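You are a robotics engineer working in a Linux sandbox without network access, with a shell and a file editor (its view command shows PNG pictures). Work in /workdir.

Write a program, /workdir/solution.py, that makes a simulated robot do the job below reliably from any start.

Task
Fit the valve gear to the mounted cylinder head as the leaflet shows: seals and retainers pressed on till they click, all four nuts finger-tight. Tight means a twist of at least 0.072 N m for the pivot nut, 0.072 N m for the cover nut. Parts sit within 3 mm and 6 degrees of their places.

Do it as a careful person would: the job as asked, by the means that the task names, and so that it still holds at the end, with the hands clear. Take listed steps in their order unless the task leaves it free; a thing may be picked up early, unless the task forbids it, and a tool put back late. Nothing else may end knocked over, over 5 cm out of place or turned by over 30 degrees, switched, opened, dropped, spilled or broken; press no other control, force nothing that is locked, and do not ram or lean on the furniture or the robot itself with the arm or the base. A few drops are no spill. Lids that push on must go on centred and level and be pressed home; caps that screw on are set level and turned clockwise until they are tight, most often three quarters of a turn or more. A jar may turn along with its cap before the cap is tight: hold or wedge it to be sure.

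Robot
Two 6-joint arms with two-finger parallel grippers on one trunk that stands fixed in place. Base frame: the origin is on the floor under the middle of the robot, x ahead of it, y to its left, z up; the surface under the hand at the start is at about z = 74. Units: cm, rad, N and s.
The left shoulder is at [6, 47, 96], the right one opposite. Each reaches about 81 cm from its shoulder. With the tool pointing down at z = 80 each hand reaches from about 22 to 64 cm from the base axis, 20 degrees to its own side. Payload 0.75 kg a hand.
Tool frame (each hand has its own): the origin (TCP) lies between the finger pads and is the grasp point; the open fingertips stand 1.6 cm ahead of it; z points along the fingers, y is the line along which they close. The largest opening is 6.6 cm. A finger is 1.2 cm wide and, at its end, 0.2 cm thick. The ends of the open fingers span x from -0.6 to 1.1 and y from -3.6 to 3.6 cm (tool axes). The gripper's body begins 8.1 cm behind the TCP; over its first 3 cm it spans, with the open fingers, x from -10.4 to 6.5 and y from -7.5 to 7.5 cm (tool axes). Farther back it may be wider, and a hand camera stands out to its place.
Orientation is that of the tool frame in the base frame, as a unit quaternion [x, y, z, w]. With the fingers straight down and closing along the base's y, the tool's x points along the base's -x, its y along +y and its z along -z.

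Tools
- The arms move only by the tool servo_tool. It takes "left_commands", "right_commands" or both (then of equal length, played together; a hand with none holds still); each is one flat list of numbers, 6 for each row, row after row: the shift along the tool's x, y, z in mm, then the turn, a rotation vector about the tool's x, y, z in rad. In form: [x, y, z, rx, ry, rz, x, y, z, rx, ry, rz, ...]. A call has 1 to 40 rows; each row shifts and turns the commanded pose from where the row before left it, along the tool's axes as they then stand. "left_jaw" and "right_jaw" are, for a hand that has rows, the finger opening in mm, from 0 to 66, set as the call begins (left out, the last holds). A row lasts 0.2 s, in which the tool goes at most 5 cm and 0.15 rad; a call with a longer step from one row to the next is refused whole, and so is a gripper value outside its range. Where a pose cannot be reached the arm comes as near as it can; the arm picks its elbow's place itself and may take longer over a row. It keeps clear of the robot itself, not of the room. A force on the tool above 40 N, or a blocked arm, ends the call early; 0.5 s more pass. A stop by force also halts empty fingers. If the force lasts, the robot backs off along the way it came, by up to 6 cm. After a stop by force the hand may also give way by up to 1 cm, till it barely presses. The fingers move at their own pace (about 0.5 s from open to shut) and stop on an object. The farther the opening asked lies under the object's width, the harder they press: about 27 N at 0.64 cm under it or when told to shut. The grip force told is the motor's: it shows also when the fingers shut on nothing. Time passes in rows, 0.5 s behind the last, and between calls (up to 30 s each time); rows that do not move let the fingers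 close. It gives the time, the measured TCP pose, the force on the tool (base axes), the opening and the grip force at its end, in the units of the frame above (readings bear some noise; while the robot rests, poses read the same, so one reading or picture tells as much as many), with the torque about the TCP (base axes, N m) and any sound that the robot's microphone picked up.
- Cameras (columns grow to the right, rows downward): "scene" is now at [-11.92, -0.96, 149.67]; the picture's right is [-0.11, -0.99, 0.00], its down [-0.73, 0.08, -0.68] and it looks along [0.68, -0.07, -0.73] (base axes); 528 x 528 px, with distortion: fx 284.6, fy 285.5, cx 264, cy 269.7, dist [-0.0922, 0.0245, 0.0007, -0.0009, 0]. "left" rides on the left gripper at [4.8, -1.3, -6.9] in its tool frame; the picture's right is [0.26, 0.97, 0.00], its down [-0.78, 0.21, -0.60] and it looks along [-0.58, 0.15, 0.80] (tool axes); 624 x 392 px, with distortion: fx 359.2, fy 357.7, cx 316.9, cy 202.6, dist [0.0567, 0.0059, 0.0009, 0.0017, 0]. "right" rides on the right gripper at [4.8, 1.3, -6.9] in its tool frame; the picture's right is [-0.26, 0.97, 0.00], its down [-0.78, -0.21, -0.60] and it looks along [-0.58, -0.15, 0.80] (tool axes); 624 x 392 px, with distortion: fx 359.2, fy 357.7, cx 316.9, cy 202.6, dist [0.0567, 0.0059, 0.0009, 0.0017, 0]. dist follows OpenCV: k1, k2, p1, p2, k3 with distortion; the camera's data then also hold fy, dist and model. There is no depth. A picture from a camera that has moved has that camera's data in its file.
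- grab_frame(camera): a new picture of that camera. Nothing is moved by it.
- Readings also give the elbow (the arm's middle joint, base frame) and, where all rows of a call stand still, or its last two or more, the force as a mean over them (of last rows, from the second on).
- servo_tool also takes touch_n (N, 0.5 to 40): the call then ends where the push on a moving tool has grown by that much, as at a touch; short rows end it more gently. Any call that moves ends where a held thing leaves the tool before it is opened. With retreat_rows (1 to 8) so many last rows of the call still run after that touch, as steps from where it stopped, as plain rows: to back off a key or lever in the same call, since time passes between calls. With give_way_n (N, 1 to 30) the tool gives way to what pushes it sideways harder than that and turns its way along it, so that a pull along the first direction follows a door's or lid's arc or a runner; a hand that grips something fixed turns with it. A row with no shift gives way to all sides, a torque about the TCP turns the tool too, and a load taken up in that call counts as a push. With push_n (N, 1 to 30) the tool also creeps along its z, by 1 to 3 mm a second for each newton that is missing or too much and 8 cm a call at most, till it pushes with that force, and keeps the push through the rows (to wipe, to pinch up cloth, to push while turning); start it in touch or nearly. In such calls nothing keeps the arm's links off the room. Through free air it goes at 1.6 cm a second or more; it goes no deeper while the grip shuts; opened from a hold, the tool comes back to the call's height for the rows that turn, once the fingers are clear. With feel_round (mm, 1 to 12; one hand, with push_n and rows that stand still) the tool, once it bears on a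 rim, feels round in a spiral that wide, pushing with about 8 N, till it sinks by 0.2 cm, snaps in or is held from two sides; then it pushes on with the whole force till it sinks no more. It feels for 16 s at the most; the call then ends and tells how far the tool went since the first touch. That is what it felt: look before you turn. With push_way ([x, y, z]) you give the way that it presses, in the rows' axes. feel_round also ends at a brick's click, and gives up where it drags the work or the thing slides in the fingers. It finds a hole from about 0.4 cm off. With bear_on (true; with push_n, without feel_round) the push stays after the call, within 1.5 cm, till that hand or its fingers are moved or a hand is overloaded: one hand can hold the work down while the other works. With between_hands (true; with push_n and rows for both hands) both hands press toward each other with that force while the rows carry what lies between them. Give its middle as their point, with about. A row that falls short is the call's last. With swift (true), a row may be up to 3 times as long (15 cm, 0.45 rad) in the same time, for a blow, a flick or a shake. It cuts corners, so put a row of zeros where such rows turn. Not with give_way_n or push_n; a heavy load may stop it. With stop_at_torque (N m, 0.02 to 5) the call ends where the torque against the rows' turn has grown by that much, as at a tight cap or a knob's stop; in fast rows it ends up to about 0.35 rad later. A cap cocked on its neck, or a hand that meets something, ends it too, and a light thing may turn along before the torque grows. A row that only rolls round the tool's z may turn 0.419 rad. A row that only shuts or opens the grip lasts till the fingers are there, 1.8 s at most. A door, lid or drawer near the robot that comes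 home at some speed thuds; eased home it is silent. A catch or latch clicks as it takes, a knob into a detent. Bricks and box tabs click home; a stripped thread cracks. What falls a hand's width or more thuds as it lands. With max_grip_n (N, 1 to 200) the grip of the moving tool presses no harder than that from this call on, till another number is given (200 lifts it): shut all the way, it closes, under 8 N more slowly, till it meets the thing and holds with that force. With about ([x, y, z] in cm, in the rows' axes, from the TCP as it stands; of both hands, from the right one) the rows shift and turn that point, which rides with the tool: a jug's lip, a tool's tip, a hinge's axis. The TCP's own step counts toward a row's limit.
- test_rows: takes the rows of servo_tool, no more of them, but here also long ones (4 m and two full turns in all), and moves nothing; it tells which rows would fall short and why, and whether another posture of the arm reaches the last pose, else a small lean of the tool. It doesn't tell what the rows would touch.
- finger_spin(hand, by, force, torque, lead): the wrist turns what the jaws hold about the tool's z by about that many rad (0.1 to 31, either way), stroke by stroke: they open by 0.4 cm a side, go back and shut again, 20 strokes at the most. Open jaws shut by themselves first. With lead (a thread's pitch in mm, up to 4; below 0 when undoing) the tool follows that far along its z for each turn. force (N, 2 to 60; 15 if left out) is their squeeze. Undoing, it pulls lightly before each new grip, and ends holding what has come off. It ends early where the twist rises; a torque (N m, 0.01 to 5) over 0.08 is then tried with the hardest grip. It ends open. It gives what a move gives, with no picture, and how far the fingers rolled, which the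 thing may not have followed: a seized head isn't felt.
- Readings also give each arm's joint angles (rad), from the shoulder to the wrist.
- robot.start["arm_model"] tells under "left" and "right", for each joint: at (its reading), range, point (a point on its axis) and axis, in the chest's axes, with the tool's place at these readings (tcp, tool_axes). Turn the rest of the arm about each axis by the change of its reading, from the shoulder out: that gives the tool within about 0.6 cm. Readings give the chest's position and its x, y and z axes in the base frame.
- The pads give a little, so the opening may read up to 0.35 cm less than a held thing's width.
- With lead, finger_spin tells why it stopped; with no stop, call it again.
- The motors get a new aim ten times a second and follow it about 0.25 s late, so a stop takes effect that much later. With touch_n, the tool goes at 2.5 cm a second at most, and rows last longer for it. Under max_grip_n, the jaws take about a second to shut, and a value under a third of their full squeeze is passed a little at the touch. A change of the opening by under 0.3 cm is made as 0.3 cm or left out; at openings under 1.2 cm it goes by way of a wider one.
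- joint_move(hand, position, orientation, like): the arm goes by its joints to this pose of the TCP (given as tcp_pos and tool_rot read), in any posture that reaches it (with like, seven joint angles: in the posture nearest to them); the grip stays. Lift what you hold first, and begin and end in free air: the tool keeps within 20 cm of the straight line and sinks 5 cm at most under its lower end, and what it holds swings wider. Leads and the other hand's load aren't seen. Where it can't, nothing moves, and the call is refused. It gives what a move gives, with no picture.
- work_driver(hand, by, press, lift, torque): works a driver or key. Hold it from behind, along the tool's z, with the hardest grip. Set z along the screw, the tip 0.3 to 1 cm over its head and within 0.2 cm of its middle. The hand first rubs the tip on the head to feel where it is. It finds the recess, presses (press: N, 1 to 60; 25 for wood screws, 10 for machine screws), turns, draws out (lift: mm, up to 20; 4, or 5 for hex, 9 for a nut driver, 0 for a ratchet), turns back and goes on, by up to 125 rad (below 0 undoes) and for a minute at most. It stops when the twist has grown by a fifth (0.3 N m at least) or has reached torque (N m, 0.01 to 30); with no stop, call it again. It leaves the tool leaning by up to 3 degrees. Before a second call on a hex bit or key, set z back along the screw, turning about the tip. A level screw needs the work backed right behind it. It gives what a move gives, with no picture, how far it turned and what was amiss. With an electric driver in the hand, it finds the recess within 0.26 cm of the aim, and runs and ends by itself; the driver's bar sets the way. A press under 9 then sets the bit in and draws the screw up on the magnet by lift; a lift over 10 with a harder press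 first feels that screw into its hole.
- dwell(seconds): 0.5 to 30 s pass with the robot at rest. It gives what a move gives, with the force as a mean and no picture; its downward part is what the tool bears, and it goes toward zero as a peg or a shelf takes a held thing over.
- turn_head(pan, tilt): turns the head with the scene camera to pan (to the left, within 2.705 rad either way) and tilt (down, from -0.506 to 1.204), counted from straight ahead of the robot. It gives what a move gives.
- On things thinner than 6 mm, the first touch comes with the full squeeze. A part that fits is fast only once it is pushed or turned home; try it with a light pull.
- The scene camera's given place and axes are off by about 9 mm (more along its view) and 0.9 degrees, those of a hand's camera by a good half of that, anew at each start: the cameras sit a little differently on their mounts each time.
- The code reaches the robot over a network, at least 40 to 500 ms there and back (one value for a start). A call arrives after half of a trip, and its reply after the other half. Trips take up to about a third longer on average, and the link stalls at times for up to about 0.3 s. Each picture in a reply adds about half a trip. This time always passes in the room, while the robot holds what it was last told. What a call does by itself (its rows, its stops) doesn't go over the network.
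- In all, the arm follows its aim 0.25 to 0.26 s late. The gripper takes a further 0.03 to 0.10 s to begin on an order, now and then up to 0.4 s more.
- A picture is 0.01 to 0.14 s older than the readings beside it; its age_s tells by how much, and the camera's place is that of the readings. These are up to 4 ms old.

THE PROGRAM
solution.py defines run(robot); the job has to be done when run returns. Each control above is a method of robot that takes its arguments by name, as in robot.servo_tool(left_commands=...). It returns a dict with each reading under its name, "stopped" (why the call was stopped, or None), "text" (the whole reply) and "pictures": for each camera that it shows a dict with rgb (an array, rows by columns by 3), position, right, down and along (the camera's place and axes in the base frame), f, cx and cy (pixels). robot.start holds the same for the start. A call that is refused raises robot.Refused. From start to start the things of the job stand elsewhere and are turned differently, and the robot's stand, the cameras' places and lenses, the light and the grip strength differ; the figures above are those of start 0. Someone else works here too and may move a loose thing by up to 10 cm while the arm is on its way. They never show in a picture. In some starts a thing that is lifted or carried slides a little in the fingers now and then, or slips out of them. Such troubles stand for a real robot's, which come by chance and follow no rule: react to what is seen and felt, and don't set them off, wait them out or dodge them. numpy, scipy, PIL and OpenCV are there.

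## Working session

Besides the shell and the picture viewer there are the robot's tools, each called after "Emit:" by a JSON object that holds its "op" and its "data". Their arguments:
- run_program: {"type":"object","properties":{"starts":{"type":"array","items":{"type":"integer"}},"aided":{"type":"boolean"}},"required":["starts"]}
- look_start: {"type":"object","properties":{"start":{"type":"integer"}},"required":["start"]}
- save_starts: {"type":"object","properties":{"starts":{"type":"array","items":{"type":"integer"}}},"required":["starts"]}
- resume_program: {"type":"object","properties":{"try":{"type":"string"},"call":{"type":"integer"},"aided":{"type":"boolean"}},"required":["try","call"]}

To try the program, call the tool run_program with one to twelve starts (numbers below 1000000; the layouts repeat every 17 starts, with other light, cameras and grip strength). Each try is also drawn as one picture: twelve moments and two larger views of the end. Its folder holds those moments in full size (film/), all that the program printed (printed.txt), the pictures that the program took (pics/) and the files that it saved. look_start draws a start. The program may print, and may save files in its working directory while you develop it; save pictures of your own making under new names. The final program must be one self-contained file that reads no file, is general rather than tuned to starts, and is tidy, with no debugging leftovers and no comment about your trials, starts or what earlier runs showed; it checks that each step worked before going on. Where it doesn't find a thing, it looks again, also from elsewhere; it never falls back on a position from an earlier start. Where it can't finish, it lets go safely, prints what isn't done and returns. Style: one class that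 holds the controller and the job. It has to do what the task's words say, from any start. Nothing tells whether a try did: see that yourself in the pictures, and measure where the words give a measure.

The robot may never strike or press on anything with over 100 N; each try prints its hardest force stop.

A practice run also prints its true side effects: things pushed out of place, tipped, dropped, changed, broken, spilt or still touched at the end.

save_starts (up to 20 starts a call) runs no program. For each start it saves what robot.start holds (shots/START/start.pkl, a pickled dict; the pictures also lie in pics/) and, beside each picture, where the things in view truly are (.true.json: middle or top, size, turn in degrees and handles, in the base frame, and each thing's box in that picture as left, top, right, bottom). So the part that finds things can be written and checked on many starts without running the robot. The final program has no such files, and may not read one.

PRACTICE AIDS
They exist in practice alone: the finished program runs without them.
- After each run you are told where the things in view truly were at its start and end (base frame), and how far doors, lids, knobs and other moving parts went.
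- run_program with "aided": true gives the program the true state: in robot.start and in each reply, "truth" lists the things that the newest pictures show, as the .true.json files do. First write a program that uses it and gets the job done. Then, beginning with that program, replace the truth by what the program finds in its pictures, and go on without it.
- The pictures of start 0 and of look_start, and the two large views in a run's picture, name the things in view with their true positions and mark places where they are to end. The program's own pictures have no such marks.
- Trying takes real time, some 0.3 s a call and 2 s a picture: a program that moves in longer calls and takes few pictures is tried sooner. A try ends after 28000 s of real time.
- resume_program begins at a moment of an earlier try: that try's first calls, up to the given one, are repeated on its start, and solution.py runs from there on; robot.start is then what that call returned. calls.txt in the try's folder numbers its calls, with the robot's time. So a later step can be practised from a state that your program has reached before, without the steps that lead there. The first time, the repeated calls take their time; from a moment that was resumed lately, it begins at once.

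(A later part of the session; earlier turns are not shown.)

View /tmp/m.png

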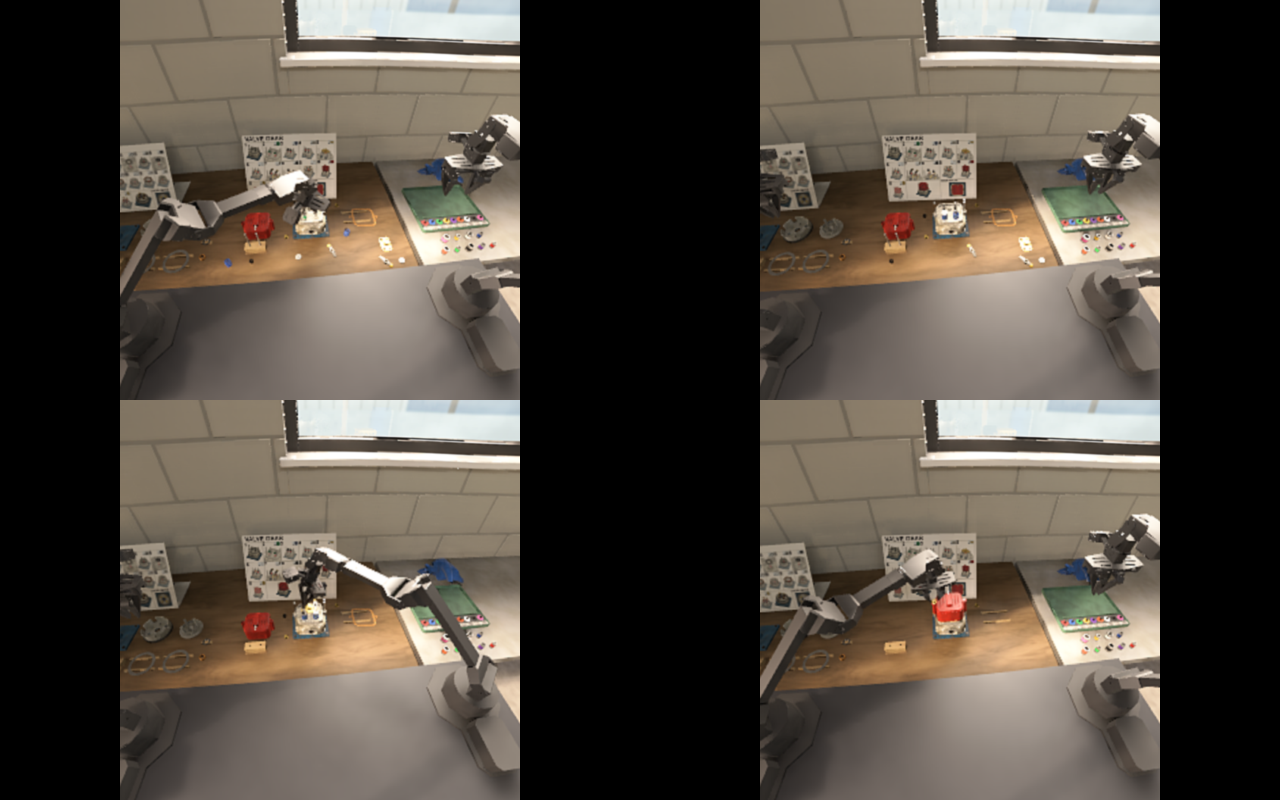

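```bash
cd /workdir; ls; ls src dev; wc -l src/*.py; cat src/a_geom.py src/b_view.py
```

```text
dev
pics
runs
shots
solution.py
src
start0
dev:
__pycache__
a.png
an1.py
an_fric.py
an_fric2.py
an_fric3.py
an_fric4.py
b.png
ba0.pkl
ba0.py
col1.py
common.py
data.py
det1.py
det2.py
det3.py
devjob.py
err1.py
err2.py
exp1.py
exp2.py
exp3.py
exp4.py
exp5.py
exp6.py
exp_fric.py
exp_press.py
fh.py
fingfit.py
fl.py
gripview.py
head0.pkl
head1.pkl
headfit.py
headfit2.py
k1.py
k2.py
kin.py
layouts.txt
lib0.py
m1.png
m2.png
mont.py
mount0.pkl
ms.py
mt1.py
mt2.py
old
partfit.py
pfit.py
plandbg.py
plandbg2.py
plantest.py
st1.py

src:
a_geom.py
b_view.py
c_parts.py
d_arm.py
e_drive.py
f_see.py
g_plan.py
h_act.py
i_find.py
  191 src/a_geom.py
  199 src/b_view.py
  172 src/c_parts.py
   87 src/d_arm.py
  213 src/e_drive.py
  132 src/f_see.py
  249 src/g_plan.py
  271 src/h_act.py
  182 src/i_find.py
 1696 total
import functools
import itertools
import math

import cv2
import numpy as np
from scipy.spatial.transform import Rotation

TABLE = 74.0
UP = np.array([0.0, 0.0, 1.0])
DEG = math.pi / 180


class Record:
    """Named values that belong together."""

    def __init__(self, **values):
        vars(self).update(values)


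# ------------------------------------------------------------------------------- poses

def turn(vector):
    return cv2.Rodrigues(np.asarray(vector, float))[0]


def turn_vector(matrix):
    return Rotation.from_matrix(matrix[:3, :3]).as_rotvec()


def pose(place=(0, 0, 0), yaw=0.0, axes=None):
    out = np.eye(4)
    out[:3, :3] = turn([0, 0, yaw]) if axes is None else axes
    out[:3, 3] = place
    return out


def inv(a):
    return pose(-a[:3, :3].T @ a[:3, 3], axes=a[:3, :3].T)


def apply(a, points):
    return np.asarray(points, float) @ a[:3, :3].T + a[:3, 3]


def shifted(a, shift):
    return pose(a[:3, 3] + shift, axes=a[:3, :3])


def nudged(a, step):
    """The pose shifted by step[:3] and turned about its own origin by step[3:]."""
    return pose(a[:3, 3] + step[:3], axes=turn(step[3:]) @ a[:3, :3])


def step_between(a, b):
    return np.r_[b[:3, 3] - a[:3, 3], turn_vector(b[:3, :3] @ a[:3, :3].T)]


def blend(a, b, share):
    return nudged(a, step_between(a, b) * share)


def yaw_of(a):
    return math.atan2(a[1, 0] - a[0, 1], a[0, 0] + a[1, 1])


def lean_of(a):
    return math.acos(min(1.0, max(-1.0, a[2, 2])))


def wrap(angle, period=2 * math.pi):
    return (angle + period / 2) % period - period / 2


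def unit(v):
    return v / np.maximum(np.linalg.norm(v, axis=-1, keepdims=True), 1e-12)


def norm(v):
    return float(np.linalg.norm(v))


def level(yaw):
    return np.array([math.cos(yaw), math.sin(yaw), 0.0])


def bearing(v):
    return math.atan2(v[1], v[0])


# ------------------------------------------------------------------------------ shapes

def solid(low, high, holes=(), edges="lhs"):
    """The convex hull of two rings of corners, less its holes; low, high and side edges may be looked for."""
    low, high = np.array(low, float), np.array(high, float)
    corners = np.vstack([low, high])
    centre, after_low, after_high = corners.mean(0), np.roll(low, -1, 0), np.roll(high, -1, 0)
    normals = np.vstack([np.cross(after_high - low, high - after_low),
                         np.cross(low, after_low).sum(0), np.cross(high, after_high).sum(0)])
    spots = np.vstack([(low + after_high) / 2, low[0], high[0]])
    normals = unit(normals) * np.sign(np.sum(normals * (spots - centre), 1))[:, None]
    return Record(low=low, high=high, holes=list(holes), edges=edges, centre=centre, normals=normals,
                  radius=np.linalg.norm(corners - centre, axis=1).max(), offsets=np.sum(normals * spots, 1))


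def edge_samples(body, gap, edges=None):
    """Rows of (point, step along the edge, the normals of the two faces that meet there)."""
    k, n, low, high, rows = len(body.low), body.normals, body.low, body.high, []
    for i in range(k):
        j = (i + 1) % k
        for key, a, b, other in (("l", low[i], low[j], n[k]), ("h", high[i], high[j], n[k + 1]),
                                 ("s", low[i], high[i], n[i - 1])):
            if key in (edges or body.edges):
                count = int(norm(b - a) / gap + 0.613) or 1
                rows += [np.r_[a + (b - a) * (m + 0.5) / count, (b - a) / count, n[i], other] for m in range(count)]
    return rows + [row for hole in body.holes for row in edge_samples(hole, gap)]


def span(body, eye, rays, grow):
    """Where the rays enter and leave a solid's hull, as shares of their length."""
    room, rate = body.offsets + grow - body.normals @ eye, rays @ body.normals.T
    rate[np.abs(rate) < 1e-9] = 1e-9
    at = room / rate
    return np.where(rate < 0, at, -np.inf).max(1), np.where(rate > 0, at, np.inf).min(1)


def prism(outline, z0, z1, holes=(), edges="lhs", top=None):
    def ring(points, z):
        return np.c_[np.array(points, float), np.full(len(points), z)]
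    cuts = [prism(hole, z0, z1, edges="lh") if isinstance(hole, np.ndarray) else hole for hole in holes]
    return solid(ring(outline, z0), ring(outline if top is None else top, z1), cuts, edges)


def circle(radius, x=0.0, y=0.0, sides=20):
    angles = np.arange(sides) * 2 * math.pi / sides
    return np.c_[x + radius * np.cos(angles), y + radius * np.sin(angles)]


def post(radius, z0, z1, x=0.0, y=0.0, top=None, bore=0.0, edges="lhs"):
    holes = [circle(bore, x, y)] if bore else []
    return prism(circle(radius, x, y), z0, z1, holes, edges, None if top is None else circle(top, x, y))


def rounded(x0, x1, half, radius=0.0, steps=1):
    """The outline of a rectangle from x0 to x1 with its corners cut in so many steps."""
    points = []
    for quarter, (x, y) in enumerate(((x1 - radius, half - radius), (x0 + radius, half - radius),
                                      (x0 + radius, radius - half), (x1 - radius, radius - half))):
        angles = (quarter + np.linspace(0, 1, steps + 1 if radius else 1)) * math.pi / 2
        points += [(x + radius * math.cos(a), y + radius * math.sin(a)) for a in angles]
    return np.array(points)


def shape(solids, gap=0.15):
    """Solids in a frame of their own, with sample points along their edges."""
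    rows = np.array([row for body in solids for row in edge_samples(body, gap)]).reshape(-1, 12)
    corners = np.vstack([np.vstack([body.low, body.high]) for body in solids])
    centre = (corners.min(0) + corners.max(0)) / 2
    return Record(solids=solids, points=rows[:, :3], steps=rows[:, 3:6], first=rows[:, 6:9], second=rows[:, 9:],
                  crease=np.sum(rows[:, 6:9] * rows[:, 9:], 1) < 0.75, corners=corners, centre=centre,
                  radius=np.linalg.norm(corners - centre, axis=1).max())


def hides(form, eye, points, grow=-0.012):
    """Which of the points a shape hides from the eye."""
    rays = points - eye
    hidden, ways = np.zeros(len(points), bool), unit(rays)
    for body in form.solids:
        to = body.centre - eye
        near = np.flatnonzero(~hidden & (to @ to - (ways @ to) ** 2 < (body.radius + abs(grow)) ** 2))
        if len(near):
            enter, leave = span(body, eye, rays[near], grow)
            enter, leave = np.maximum(enter, 0), np.minimum(leave, 1)
            hit = enter < leave
            for hole in body.holes:
                first, last = span(hole, eye, rays[near], np.r_[np.full(len(hole.low), -grow), [abs(grow)] * 2])
                hit &= (first > enter + 1e-6) | (last < leave - 1e-6)
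            hidden[near] = hit
    return hidden


def gap_to(form, points, limit=3.0):
    """Roughly how far the nearest of the points lies outside a shape (below zero inside), up to a limit."""
    for body in form.solids:
        near = points[np.sum((points - body.centre) ** 2, 1) < (body.radius + max(limit, 0)) ** 2]
        if len(near):
            out = (near @ body.normals.T - body.offsets).max(1)
            for hole in body.holes:
                out = np.maximum(out, -(near @ hole.normals[:-2].T - hole.offsets[:-2]).max(1))
            limit = min(limit, out.min())
    return limit


# ---------------------------------------------------------------------------- pictures

def view_of(picture, upright=True):
    """A picture without distortion (a hand's is also turned upright) and its camera's pose."""
    rgb = np.asarray(picture["rgb"])
    height, width = rgb.shape[:2]
    f, centre = float(picture["f"]), np.array([picture["cx"], picture["cy"]], float)
    lens = np.array([[f, 0, centre[0]], [0, picture.get("fy", f), centre[1]], [0, 0, 1]])
    plain = np.array([[f, 0, centre[0]], [0, f, centre[1]], [0, 0, 1]])
    maps = cv2.initUndistortRectifyMap(lens, np.array(picture.get("dist", np.zeros(5)), float), None, plain,
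                                       (width, height), cv2.CV_32FC1)
    axes = Rotation.from_matrix(np.array([picture["right"], picture["down"], picture["along"]]).T).as_matrix()
    if upright:
        maps = [np.ascontiguousarray(m[::-1, ::-1]) for m in maps]
        centre, axes = np.array([width - 1, height - 1]) - centre, axes * [-1, -1, 1]
    rgb = cv2.remap(rgb.astype(np.float32), *maps, cv2.INTER_CUBIC, borderMode=cv2.BORDER_REPLICATE).clip(0, 255)
    valid = (maps[0] > 2) & (maps[0] < width - 3) & (maps[1] > 2) & (maps[1] < height - 3)
    place = pose(picture["position"], axes=axes)
    return Record(f=f, centre=centre, size=np.array([width, height]), rgb=rgb, valid=valid, read=place, pose=place,
                  smooth=cv2.GaussianBlur(rgb, (0, 0), 0.6), held=[], slopes=None)


def project(view, points):
    local = apply(inv(view.pose), points)
    return local[..., :2] / np.maximum(local[..., 2:], 0.3) * view.f + view.centre


def rays_of(view, pixels):
    flat = (np.asarray(pixels, float) - view.centre) / view.f
    return np.concatenate([flat, np.ones_like(flat[..., :1])], -1) @ view.pose[:3, :3].T


def on_plane(view, pixels, z):
    rays = rays_of(view, pixels)
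    return view.pose[:3, 3] + rays * ((z - view.pose[2, 3]) / np.minimum(rays[..., 2:], -1e-3))


def colours(view, pixels):
    pixels = np.asarray(pixels, np.float32)
    grid = pixels.reshape(-1, pixels.shape[-2], 2)
    out = cv2.remap(view.smooth, grid[..., 0], grid[..., 1], cv2.INTER_CUBIC, borderMode=cv2.BORDER_REPLICATE)
    return out.reshape(*pixels.shape[:-1], 3)


def sees(view, points, others=(), margin=0.06):
    """Which points lie in the picture, clear of the hand and of the other (shape, pose) pairs."""
    spots = np.round(project(view, points)).astype(int)
    seen = np.all((spots >= 0) & (spots < view.size), -1) & ((points - view.pose[:3, 3]) @ view.pose[:3, 2] > 1)
    seen[seen] = view.valid[spots[seen, 1], spots[seen, 0]]
    blockers = [(form, view.pose @ place, margin) for form, place in view.held]
    for form, place, grow in blockers + [(form, place, -0.012) for form, place in others]:
        back, index = inv(place), np.flatnonzero(seen)
        seen[index] = ~hides(form, apply(back, view.pose[:3, 3]), apply(back, points[index]), grow)
    return seen


def outline(view, form, place, others=(), margin=0.06):
    """The edges of a shape that a view shows, and how they move in it with the shape's pose."""
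    to_eye = apply(inv(place), view.pose[:3, 3]) - form.points
    rim = np.sum(to_eye * form.first, 1) * np.sum(to_eye * form.second, 1) < 0
    index = np.flatnonzero(rim | form.crease)
    index = index[sees(view, apply(place, form.points[index]), [(form, place), *others], margin)]
    points, steps = apply(place, form.points[index]), form.steps[index] @ place[:3, :3].T
    along = project(view, points + steps / 2) - project(view, points - steps / 2)
    weights = np.minimum(np.linalg.norm(along, axis=1) / 4, 1) * np.where(rim[index], 1.0, 0.6)
    normals = unit(along)[:, ::-1] * [1, -1]
    local = apply(inv(view.pose), points)
    rate = np.c_[normals, -np.sum(normals * local[:, :2], 1) / local[:, 2]] * view.f / local[:, 2:]
    rate = rate @ view.pose[:3, :3].T
    return Record(index=index, pixels=project(view, points), along=unit(along), normals=normals, weights=weights,
                  jacobian=np.c_[rate, np.cross(points - place[:3, 3], rate)])


def edges_near(view, edge, reach, keep=5):
    """For each sample of an outline, where the picture has edges along its normal, and how clear they are."""
    offsets = np.arange(-reach - 1, reach + 1.01, 0.5)
    lines = edge.pixels[:, None] + edge.normals[:, None] * offsets[:, None]
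    profile = np.mean([colours(view, lines + edge.along[:, None] * side) for side in (-1.3, 0, 1.3)], 0)
    slope = np.linalg.norm(profile[:, 2:] - profile[:, :-2], axis=2)
    left, mid, right = slope[:, :-2], slope[:, 1:-1], slope[:, 2:]
    clear = mid / (1.6 + 0.03 * profile[:, 2:-2].mean(2))
    clear = np.where((mid > left) & (mid >= right), clear ** 2 / (1 + clear ** 2), 0)
    spots = offsets[2:-2] + 0.25 * ((left - right) / np.minimum(left - 2 * mid + right, -1e-6)).clip(-1, 1)
    best = np.argsort(-mid * (clear > 0), 1)[:, :keep]
    strength = np.take_along_axis(mid, best, 1)
    return (np.take_along_axis(spots, best, 1),
            np.take_along_axis(clear, best, 1) * (strength / np.maximum(strength[:, :1], 1e-6)) ** 0.25)


def match(spots, clear, moved, width):
    """Each sample's share of belief in the edges near it, their mean offset, and its best agreement."""
    belief = clear * np.exp(-0.5 * ((spots - moved[..., None]) / width) ** 2)
    total = belief.sum(-1)
    return total / (total + 0.25), np.sum(belief * spots, -1) / (total + 1e-12), belief.max(-1)


def fit(view, form, prior, spread, others=(), reach=8.0, start=None, tries=24, margin=0.06):
    """A shape's pose as a picture shows it, kept near a prior pose by the given spreads."""
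    spread = np.asarray(spread, float)
    cover = np.diag(spread ** 2) if spread.ndim == 1 else spread
    stiffness, place = np.linalg.inv(cover), prior if start is None else start
    for width_of_search in (reach, min(reach, 4.0), 2.5):
        edge = outline(view, form, place, others, margin)
        length = edge.weights.sum()
        if length < 3:
            return Record(pose=prior, measured=prior, score=0.0, length=0.0, info=np.zeros((6, 6)), surprise=0.0)
        spots, clear = edges_near(view, edge, width_of_search + 1)
        jacobian, home = edge.jacobian, step_between(place, prior)
        weights = edge.weights * min(0.6, 60 / length)
        motion = jacobian.T @ (jacobian * edge.weights[:, None]) / length
        root = np.linalg.cholesky(np.linalg.inv(stiffness + motion * 10 / width_of_search ** 2))
        steps = np.vstack([np.zeros(6), np.random.default_rng(0).normal(size=(tries - 1, 6)) @ root.T])
        for width in np.repeat(np.geomspace(max(width_of_search / 3.5, 0.9), 0.7, 5), 2):
            share, target, _ = match(spots, clear, steps @ jacobian.T, width)
            weighted = jacobian * (share * weights / width ** 2)[..., None]
            info = weighted.transpose(0, 2, 1) @ jacobian
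            pull = np.einsum("hni,hn->hi", weighted, target) + stiffness @ home
            steps = np.linalg.solve(info + stiffness, pull[..., None])[..., 0]
        agree = match(spots, clear, steps @ jacobian.T, 0.9)[2]
        best = np.argmax(agree @ weights - 0.25 * np.sum((steps - home) @ stiffness * (steps - home), 1))
        place, tries = nudged(place, steps[best]), 1
    away = step_between(prior, place)
    unbiased = nudged(place, np.linalg.solve(info[best] + 0.3 * stiffness, stiffness @ away))
    return Record(pose=place, measured=unbiased, score=float(agree[best] @ edge.weights / length), length=length,
                  info=info[best], surprise=math.sqrt(away @ stiffness @ away))


def slopes_of(view):
    """At half size, how clearly the picture has an edge at each pixel, for eight directions."""
    if view.slopes is None:
        across, down = (cv2.Sobel(view.smooth, cv2.CV_32F, *order, scale=1 / 8) for order in ((1, 0), (0, 1)))
        floor, view.slopes = 2.5 + 0.04 * view.smooth.mean(2), []
        for angle in np.arange(8) * math.pi / 8:
            normal = np.sum((across * math.cos(angle) + down * math.sin(angle)) ** 2, 2)
            skew = np.sum((down * math.cos(angle) - across * math.sin(angle)) ** 2, 2)
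            slope = cv2.dilate(normal / (normal + 6 * skew + floor ** 2), np.ones((3, 3)))
            slope = cv2.GaussianBlur(slope, (0, 0), 1.2)
            view.slopes.append(cv2.resize(slope - cv2.blur(slope, (21, 21)) * 0.7, None, fx=0.5, fy=0.5,
                                          interpolation=cv2.INTER_AREA))
    return view.slopes


def sweep(view, form, places, reach, others=(), keep=4):
    """The poses, each shifted across the view by up to reach pixels, at which the edges agree best."""
    half, found, out = int(reach / 2) + 1, [], []
    padded = [np.pad(slope, half + 1) for slope in slopes_of(view)]
    for place in places:
        edge = outline(view, form, place, others)
        total = np.zeros((2 * half + 1, 2 * half + 1), np.float32)
        bins = np.round(np.arctan2(edge.normals[:, 1], edge.normals[:, 0]) * 8 / math.pi).astype(int) % 8
        for (u, v), k, weight in zip(np.round((edge.pixels - 0.5) / 2).astype(int) + 1, bins, edge.weights):
            total += padded[k][v:v + 2 * half + 1, u:u + 2 * half + 1] * weight
        total /= edge.weights.sum() + 5
        peaks = np.argwhere(total == cv2.dilate(total, np.ones((5, 5))))
        for v, u in peaks[np.argsort(-total[peaks[:, 0], peaks[:, 1]])[:2]]:
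            found.append((total[v, u], place, 2.0 * np.array([u - half, v - half])))
    for _, place, shift in sorted(found, key=lambda item: -item[0])[:keep]:
        eye, middle = view.pose[:3, 3], apply(place, form.centre)
        swing = turn(np.cross(unit(middle - eye), unit(rays_of(view, project(view, middle) + shift))))
        out.append(pose(eye - swing @ eye, axes=swing) @ place)
    return out


def mask_of(view, form, place, grow=0.0):
    """The pixels that a shape covers."""
    mask, corners = np.zeros(view.valid.shape, bool), project(view, apply(place, form.corners))
    pad = 2 + grow * view.f / max(norm(apply(place, form.centre) - view.pose[:3, 3]) - form.radius, 3)
    (u0, v0), (u1, v1) = (np.clip(p, 0, view.size).astype(int) for p in (corners.min(0) - pad, corners.max(0) + pad))
    if u1 > u0 and v1 > v0:
        step = 2 if form.radius > 4 else 1
        pixels = np.stack(np.meshgrid(np.arange(u0, u1, step), np.arange(v0, v1, step)), -1)
        eye, back = view.pose[:3, 3], inv(place)
        hit = hides(form, apply(back, eye), apply(back, eye + 99 * rays_of(view, pixels.reshape(-1, 2))), grow)
        mask[v0:v1, u0:u1] = np.kron(hit.reshape(pixels.shape[:2]), np.ones((step, step), bool))[:v1 - v0, :u1 - u0]
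    return mask


def hues_of(rgb, against):
    """Greenness, blueness and brightness of colours against another."""
    logs = np.log((rgb + 8) / (against + 8))
    blue = logs[..., 2] - logs[..., 0]
    return logs[..., 1] - logs[..., 0] - 0.38 * blue, blue, logs.mean(-1)


def tints_of(view, bench):
    """For each tint, the pixels that have it, given roughly the bench's colour in this picture."""
    green, blue, _ = hues_of(view.smooth, bench)
    plain = np.where((view.open & (np.abs(green) < 0.07) & (np.abs(blue) < 0.3))[..., None], view.smooth, bench)
    hues = hues_of(view.smooth, cv2.medianBlur(np.round(plain).astype(np.uint8), 91).astype(np.float32))
    tints = {name: np.all([(value > low) & (value < high) for value, (low, high) in zip(hues, ranges)], 0)
             for name, ranges in TINTS.items()}
    tints["brass"] |= view.smooth.min(2) > 235
    return tints


def swell(mask, pixels):
    return cv2.dilate(mask.astype(np.uint8), cv2.getStructuringElement(cv2.MORPH_ELLIPSE, (2 * pixels + 1,) * 2)) > 0
```

```bash
cd /workdir; cat src/c_parts.py src/d_arm.py
```

```text
# ------------------------------------------------------------ the hand, the head, the parts

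def box(x0, x1, half, z0, z1, y=0.0, edges="lhs"):
    return prism(rounded(x0, x1, half) + [0, y], z0, z1, edges=edges)


def slab(first, second, edges="lhs"):
    """A bar along x between two cross sections, each (x, half width, bottom, top)."""
    return solid(*([(x, w, z0), (x, -w, z0), (x, -w, z1), (x, w, z1)] for x, w, z0, z1 in (first, second)), edges=edges)


@functools.lru_cache(maxsize=200)
def fingers_form(opening, whole=False):
    """The fingers at an opening, in the tool's frame; whole, with the rest of the hand."""
    sections = [(1.6, -0.56, 0.56, 0.0, 0.16), (-2.6, -0.58, 1.43, 0.4, 2.0), (-4.3, -1.1, 2.5, 0.45, 3.0),
                (-8.1, -1.5, 2.5, 0.45, 3.2)]
    solids = []
    for side in (1, -1):
        rings = [[(x, side * (opening / 2 + y), z) for x, y in ((x0, y0), (x1, y0), (x1, y1), (x0, y1))]
                 for z, x0, x1, y0, y1 in sections]
        solids += [solid(rings[k], rings[k + 1], edges="" if k else "ls") for k in range(3)]
    if whole:
        solids += [box(-1.8, 2.6, 7.5, -11.1, -8.1), box(2.6, 6.5, 2.6, -9.5, -6.2), box(-10.4, -1.8, 3.5, -14.5, -10.2),
                   box(-3.2, 3.2, 3.5, -22, -11.1)]
    return shape(solids, 0.12)


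def head_form():
    """The cylinder head; x points to its back, and its origin lies on the table under the cover studs."""
    wall = rounded(-5.01, 5.01, 5.11, 2.02, 3)
    solids = [box(-6.05, 6.85, 7.45, 0, 0.95), prism(rounded(-5.61, 5.83, 6.11, 2.43, 3), 0.95, 7.27, edges="h"),
              prism(wall, 7.7, 8.3, [post(0.42, 7.7, 8.3, 2.8, y, edges="h") for y in (2.2, -2.2)], edges="l"),
              prism(wall, 8.3, 9.3, [rounded(-4.39, 4.39, 4.49, 1.46, 3)], edges="hs"), post(0.84, 8.3, 9.3, 2.4)]
    for side in (1, -1):
        solids += [post(0.9, 7.7, 9.3, 0, 5.7 * side), post(0.8, 8.3, 8.6, -2.3, 2.2 * side),
                   post(0.85, 8.3, 9.3, 0.4, 2.2 * side), post(0.52, 9.3, 12.14, 0.4, 2.2 * side),
                   post(0.32, 8.6, 11.06, -2.3, 2.2 * side), post(0.36, 9.3, 15.0, 0, 5.7 * side, edges="ls")]
        for x, y, radius, low, high, top in ((0, 5.7, 0.39, 15.0, 16.0, 0.31), (0.4, 2.2, 0.38, 12.14, 14.0, 0.3),
                                             (-2.3, 2.2, 0.26, 11.06, 12.3, 0.18)):
            solids += [post(radius, low, high - 0.1, x, y * side, edges="s"),
                       post(radius, high - 0.1, high, x, y * side, top, edges="hs")]
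        solids += [prism(circle(0.55, x, 6.5 * side, 6), 0.95, 1.33) for x in (-5.07, 5.92)]
    return shape(solids, 0.2)


def part_forms():
    """Each part stands on its origin, turned as it goes on the head."""
    holes = [circle(radius, x, y) for y in (2.2, -2.2) for radius, x in ((0.586, 0), (0.352, 2.4))]
    rim, pipe = rounded(-5.0, 5.0, 5.1, 2.0, 3), circle(0.4, 0, 6.28, 12)
    return {
        "seal": shape([post(0.645, 0, 0.9, bore=0.345)]),
        "spring": shape([post(1.125, 0, 3.0, bore=0.85)]),
        "retainer": shape([post(1.18, 0.45, 0.9, bore=0.3), post(0.8, 0, 0.45, bore=0.3)]),
        "plate": shape([prism(rounded(-1.05, 3.27, 3.3, 0.8), 0, 0.2, holes, "hs"), box(0.44, 2.77, 0.67, 0.2, 1.55)], 0.12),
        "rod": shape([post(0.3, 0.15, 10.75)], 0.2),
        "rocker": shape([post(0.85, 0, 0.89, bore=0.52), post(0.715, 0, 0.745, 2.4),
                         slab((-0.5, 0.67, 0.25, 0.86), (-3.21, 0.4, 0.26, 0.735), "hs"),
                         slab((0.5, 0.66, 0.25, 0.86), (2.4, 0.6, 0.38, 0.78), "s"),
                         post(0.715, 0.745, 1.0, 2.4, top=0.46, edges="hs")], 0.1),
        "pivot nut": shape([prism(circle(0.81, sides=6), 0, 1.2, [circle(0.405)])], 0.1),
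        "gasket": shape([prism(rim, 0, 0.2, [rounded(-4.315, 4.315, 4.42, 1.37, 3)])]
                        + [post(0.89, 0, 0.2, 0, y, bore=0.455) for y in (5.7, -5.7)], 0.2),
        "cover": shape([prism(rim, 0, 5.17), prism(rim, 5.17, 5.59, edges="hs", top=rounded(-4.54, 4.54, 4.63, 1.55, 3)),
                        box(-2.87, 2.87, 0.89, 5.59, 7.0),
                        solid(np.c_[np.full(12, 2.87), pipe], np.c_[np.full(12, 4.3), pipe], edges="hs")]
                       + [post(0.9, 0, 5.5, 0, y, bore=0.42) for y in (5.7, -5.7)], 0.2),
        "cover nut": shape([prism(circle(0.755, sides=6), 0.12, 1.0, [circle(0.405)]), post(0.9, 0, 0.12, bore=0.405)], 0.1),
        "stand": shape([box(-1.5, 1.5, 4.0, 0, 3.0)], 0.2),
        "rack": shape([box(-1.5, 1.5, 4.0, 0, 3.0)] + [post(0.3, 3.0, 11.15, 0, y) for y in (2, -2)], 0.2),
        "sticks": shape([box(x - 0.4, x + 0.4, 5.92, 0, 0.8) for x in (-2.68, 2.68)], 0.2),
        "leaflet": shape([prism(rounded(-9.65, -9.4, 21), 0, 26.5, top=rounded(5.0, 5.25, 21))], 1.0),
        "head": head_form()}


def cloud_of(form, gap=0.3):
    """Points all over a shape's sides and tops, for keeping the hand clear of it."""
    points = []
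    for body in form.solids:
        step = gap * (5 if body.radius > 20 else 1.6 if body.radius > 6 else 1)
        points += [row[:3] for row in edge_samples(body, gap, "lh")]
        after_low, after_high, lid = np.roll(body.low, -1, 0), np.roll(body.high, -1, 0), body.high.mean(0)
        for a, b, c, d in zip(body.low, after_low, body.high, after_high):
            across = np.linspace(0, 1, int(norm(b - a) / step) + 1, endpoint=False)[:, None]
            low, high = a + (b - a) * across, c + (d - c) * across
            side = [low + (high - low) * share for share in np.linspace(0, 1, int(norm(c - a) / step) + 2)]
            top = [high + (lid - high) * share for share in np.linspace(0, 1, int(norm(lid - c) / step) + 2)]
            spots = np.vstack(side + top)
            for hole in body.holes:
                spots = spots[(spots @ hole.normals[:-2].T - hole.offsets[:-2]).max(1) > 0]
            points += list(spots)
    points = np.array(points)
    return points[np.unique(np.round(points / (0.6 * gap)), axis=0, return_index=True)[1]]


# The turn after which a thing looks the same; 0 for a round one.
PERIOD = {"seal": 0, "spring": 0, "retainer": 0, "rod": 0, "pivot nut": math.pi / 3, "cover nut": math.pi / 3,
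          "gasket": math.pi, "stand": math.pi, "rack": math.pi, "sticks": math.pi, "plate": 2 * math.pi, "rocker": 2 * math.pi, "cover": 2 * math.pi,
          "head": 2 * math.pi, "leaflet": 2 * math.pi}


def grips_of(name):
    """Where a part is taken: (x, y, height of the fingertips, heading of the hand, width, cost)."""
    both = (0, math.pi)
    if name == "plate":
        return ([(x, 0, 0.8, way, 1.34, 0.0) for x in (1.6, 2.2) for way in both]
                + [(1.6, 0, 0.8, way + math.pi / 2, 2.33, 0.0) for way in both])
    if name == "rocker":
        return [(x, 0, 0.42, way, width, cost) for x, width, cost in ((0, 1.7, 0.0), (-1.6, 1.2, 0.6)) for way in both]
    if name == "gasket":
        corners = [(side * 3.0 + 1.6 * math.cos(a), -3.1 + 1.6 * math.sin(a), a + math.pi / 2)
                   for side, angles in ((1, (-15, -45, -75)), (-1, (-105, -135, -165))) for a in np.array(angles) * DEG]
        sides = [(x, -4.76, 0.0) for x in (-2.3, 2.3)] + [(-4.66, y, math.pi / 2) for y in (-2.3, 0, 2.3)]
        return [(x, y, 0.05, heading + way, 0.67, cost) for spots, cost in ((sides, 0.0), (corners, 0.4))
                for x, y, heading in spots for way in both]
    if name == "cover":
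        return ([(x, 0, 6.1, way, 2.2, 0.3 * abs(x)) for x in (-1.8, 0, 1.8) for way in both]
                + [(0, y, 4.2, way + math.pi / 2, 1.8, 4.0) for y in (5.85, -5.85) for way in both])
    height, width = {"seal": (0.4, 1.3), "spring": (2.0, 2.3), "retainer": (0.52, 2.4), "rod": (9.0, 0.6),
                     "pivot nut": (0.6, 1.4), "cover nut": (0.55, 1.3)}[name]
    return [(0, 0, height, 30 * DEG, width, 0.0)]


def hand_pose(spot, heading, tilt, over):
    """The tool's pose with its fingertips at the spot."""
    axes = tool_axes(heading, tilt, over)
    return pose(np.array(spot, float) - 1.6 * axes[:, 2], axes=axes)


def seat(name, x, y, z, gates, leave=None):
    """A part's place on the head, the heights at which it meets a stud's tip, a step or a hole, and where to let go."""
    return Record(name=name, place=pose([x, y, z]), gates=gates, entry=gates[0], leave=z if leave is None else leave,
                  period=0 if "nut" in name else PERIOD[name])


def assembly():
    """The leaflet's steps in their order."""
    sides = (1, -1)
    return [[seat("seal", -2.3, 2.2 * s, 8.9, [12.3], 11.7) for s in sides],
            [seat("spring", -2.3, 2.2 * s, 8.4, [12.3], 8.9) for s in sides],
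            [seat("retainer", -2.3, 2.2 * s, 11.1, [12.3], 11.7) for s in sides],
            [seat("plate", 0.4, 0, 9.3, [14.0, 12.14], 9.6)],
            [seat("rod", 2.8, 2.2 * s, 1.5, [9.5, 8.4], 2.0) for s in sides],
            [seat("rocker", 0.4, 2.2 * s, 12.14, [14.0], 12.3) for s in sides],
            [seat("pivot nut", 0.4, 2.2 * s, 13.05, [14.0], 13.8) for s in sides],
            [seat("gasket", 0, 0, 9.3, [16.0], 9.6)],
            [seat("cover", 0, 0, 9.5, [16.0], 9.7)],
            [seat("cover nut", 0, 5.7 * s, 15.0, [16.0], 15.8) for s in sides]]


SQUEEZE = {"gasket": 6.0}

# The parts that click home: their height, and the opening at which both fingertips stand on them.
PRESSED = {"seal": (0.9, 0.92), "retainer": (0.9, 1.3)}

# Each tint's range of greenness, blueness and brightness against the bench.
TINTS = {"green": ((0.22, 9), (0.2, 9), (-9, 9)), "blue": ((-0.25, 0.2), (0.68, 9), (-9, 9)),
         "red": ((-9, -0.2), (-9, 9), (-9, 9)), "brass": ((0.075, 0.3), (-9, 0.5), (-0.9, 9)),
         "steel": ((-0.05, 0.07), (0.17, 0.7), (-0.9, 9)), "black": ((-0.12, 0.15), (-0.1, 0.7), (-9, -0.7)),
         "cork": ((-0.06, 0.1), (-0.6, -0.04), (0.1, 9)), "wood": ((-0.04, 0.09), (-0.15, 0.17), (0.1, 9)),
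         "bench": ((-0.05, 0.05), (-0.17, 0.17), (-0.8, 0.35))}

# What can be found on the bench: its tint, and the least share of it that has the tint.
LOOKS = {"cover": ("red", 0.5), "gasket": ("cork", 0.25), "sticks": ("wood", 0.3), "rack": ("wood", 0.25),
         "plate": ("brass", 0.5), "rocker": ("steel", 0.35), "spring": ("blue", 0.4), "retainer": ("steel", 0.5),
         "cover nut": ("brass", 0.3), "pivot nut": ("black", 0.18), "seal": ("green", 0.3)}
BIG = ("cover", "gasket", "sticks", "rack")
SMALL = [name for name in LOOKS if name not in BIG]

# The solids, with their tints, that tell which way round a thing lies.
MARKS = {"cover": [(3, "steel")], "rocker": [(4, "brass")], "gasket": [(1, "cork"), (2, "cork")]}


# -------------------------------------------------------------------------- kinematics

JOINTS = [0, 1, 3, 4, 5, 6]


def about_y(angle):
    c, s = math.cos(angle), math.sin(angle)
    return np.array([[c, 0, s], [0, 1, 0], [-s, 0, c]])


def about_z(angle):
    c, s = math.cos(angle), math.sin(angle)
    return np.array([[c, -s, 0], [s, c, 0], [0, 0, 1]])


def links_of(model, chest):
    """An arm's measures, from the robot's own model of it."""
    at, points = np.array(model["at"])[JOINTS], np.array(model["point"])[JOINTS] + chest
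    side = np.sign(model["axis"][0][2])
    upper = about_y(-at[1]) @ about_z(-side * at[0]) @ (points[2] - points[1])
    return Record(shoulder=points[1], upper=upper * [1, 0, 1], fore=norm(points[4] - points[2]),
                  hand=norm(model["tcp"] + chest - points[4]), signs=np.array([side, 1, 1, side, 1, side]),
                  limits=np.array(model["range"])[JOINTS])


def forward(links, q, full=False):
    """The tool's pose at these joint angles; in full, also a point on each joint's axis, and the axes."""
    waist = about_z(q[0])
    fore = waist @ about_y(q[1] + q[2])
    rolled = fore @ about_z(q[3])
    axes = rolled @ about_y(q[4]) @ about_z(q[5])
    elbow = links.shoulder + waist @ about_y(q[1]) @ links.upper
    wrist = elbow + fore[:, 2] * links.fore
    tool = pose(wrist + axes[:, 2] * links.hand, axes=axes)
    if not full:
        return tool
    return (tool, np.array([links.shoulder, links.shoulder, elbow, wrist, wrist, wrist]),
            np.array([UP, waist[:, 1], waist[:, 1], fore[:, 2], rolled[:, 1], axes[:, 2]]))


def jacobian_of(links, q):
    tool, points, axes = forward(links, q, True)
    return np.vstack([np.cross(axes, tool[:3, 3] - points).T, axes.T])


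def inverse(links, tool, bend=1):
    """The joint angles for a tool pose, with the wrist bent this way, or None out of reach."""
    wrist = tool[:3, 3] - tool[:3, 2] * links.hand - links.shoulder
    upper, fore, distance = norm(links.upper), links.fore, norm(wrist)
    if not 12 < distance < upper + fore:
        return None
    crook = math.atan2(links.upper[0], links.upper[2])
    lift = math.acos((distance ** 2 + upper ** 2 - fore ** 2) / (2 * distance * upper))
    a, b = bearing(wrist), math.acos(wrist[2] / distance) - lift - crook
    c = math.acos((distance ** 2 - upper ** 2 - fore ** 2) / (2 * upper * fore)) + crook
    rest = (about_z(a) @ about_y(b + c)).T @ tool[:3, :3]
    return np.array([a, b, c, math.atan2(bend * rest[1, 2], bend * rest[0, 2]), bend * lean_of(rest),
                     math.atan2(bend * rest[2, 1], -bend * rest[2, 0])])


def weight_on(links, q):
    """Roughly the torque (N m) that the arm's own weight puts on each joint."""
    tool, points, axes = forward(links, q, True)
    masses = [(0.8, (points[1] + points[2]) / 2, 2), (0.9, (points[2] + 2 * points[3]) / 3, 3),
              (0.9, apply(tool, [-1, 0, -10]), 6)]
    return sum(np.sum(axes * np.cross(middle - points, -0.098 * mass * UP), 1) * (np.arange(6) < count)
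               for mass, middle, count in masses)


def tool_axes(heading, tilt, over):
    """The fingers down and tilted toward the heading, with the camera over them or under them."""
    return about_z(heading) @ about_y(math.pi - tilt) @ about_z(math.pi * over)


def carried_to(point, origin):
    """How a small shift and turn about the origin moves a pose that lies at the point."""
    out = np.eye(6)
    out[:3, 3:] = np.cross(np.eye(3), point - origin).T
    return out


def spread_along(axes, spread):
    """The covariance, in base axes, of shifts and turns with these spreads along the given axes."""
    both = np.kron(np.eye(2), axes[:3, :3]) * spread
    return both @ both.T
```

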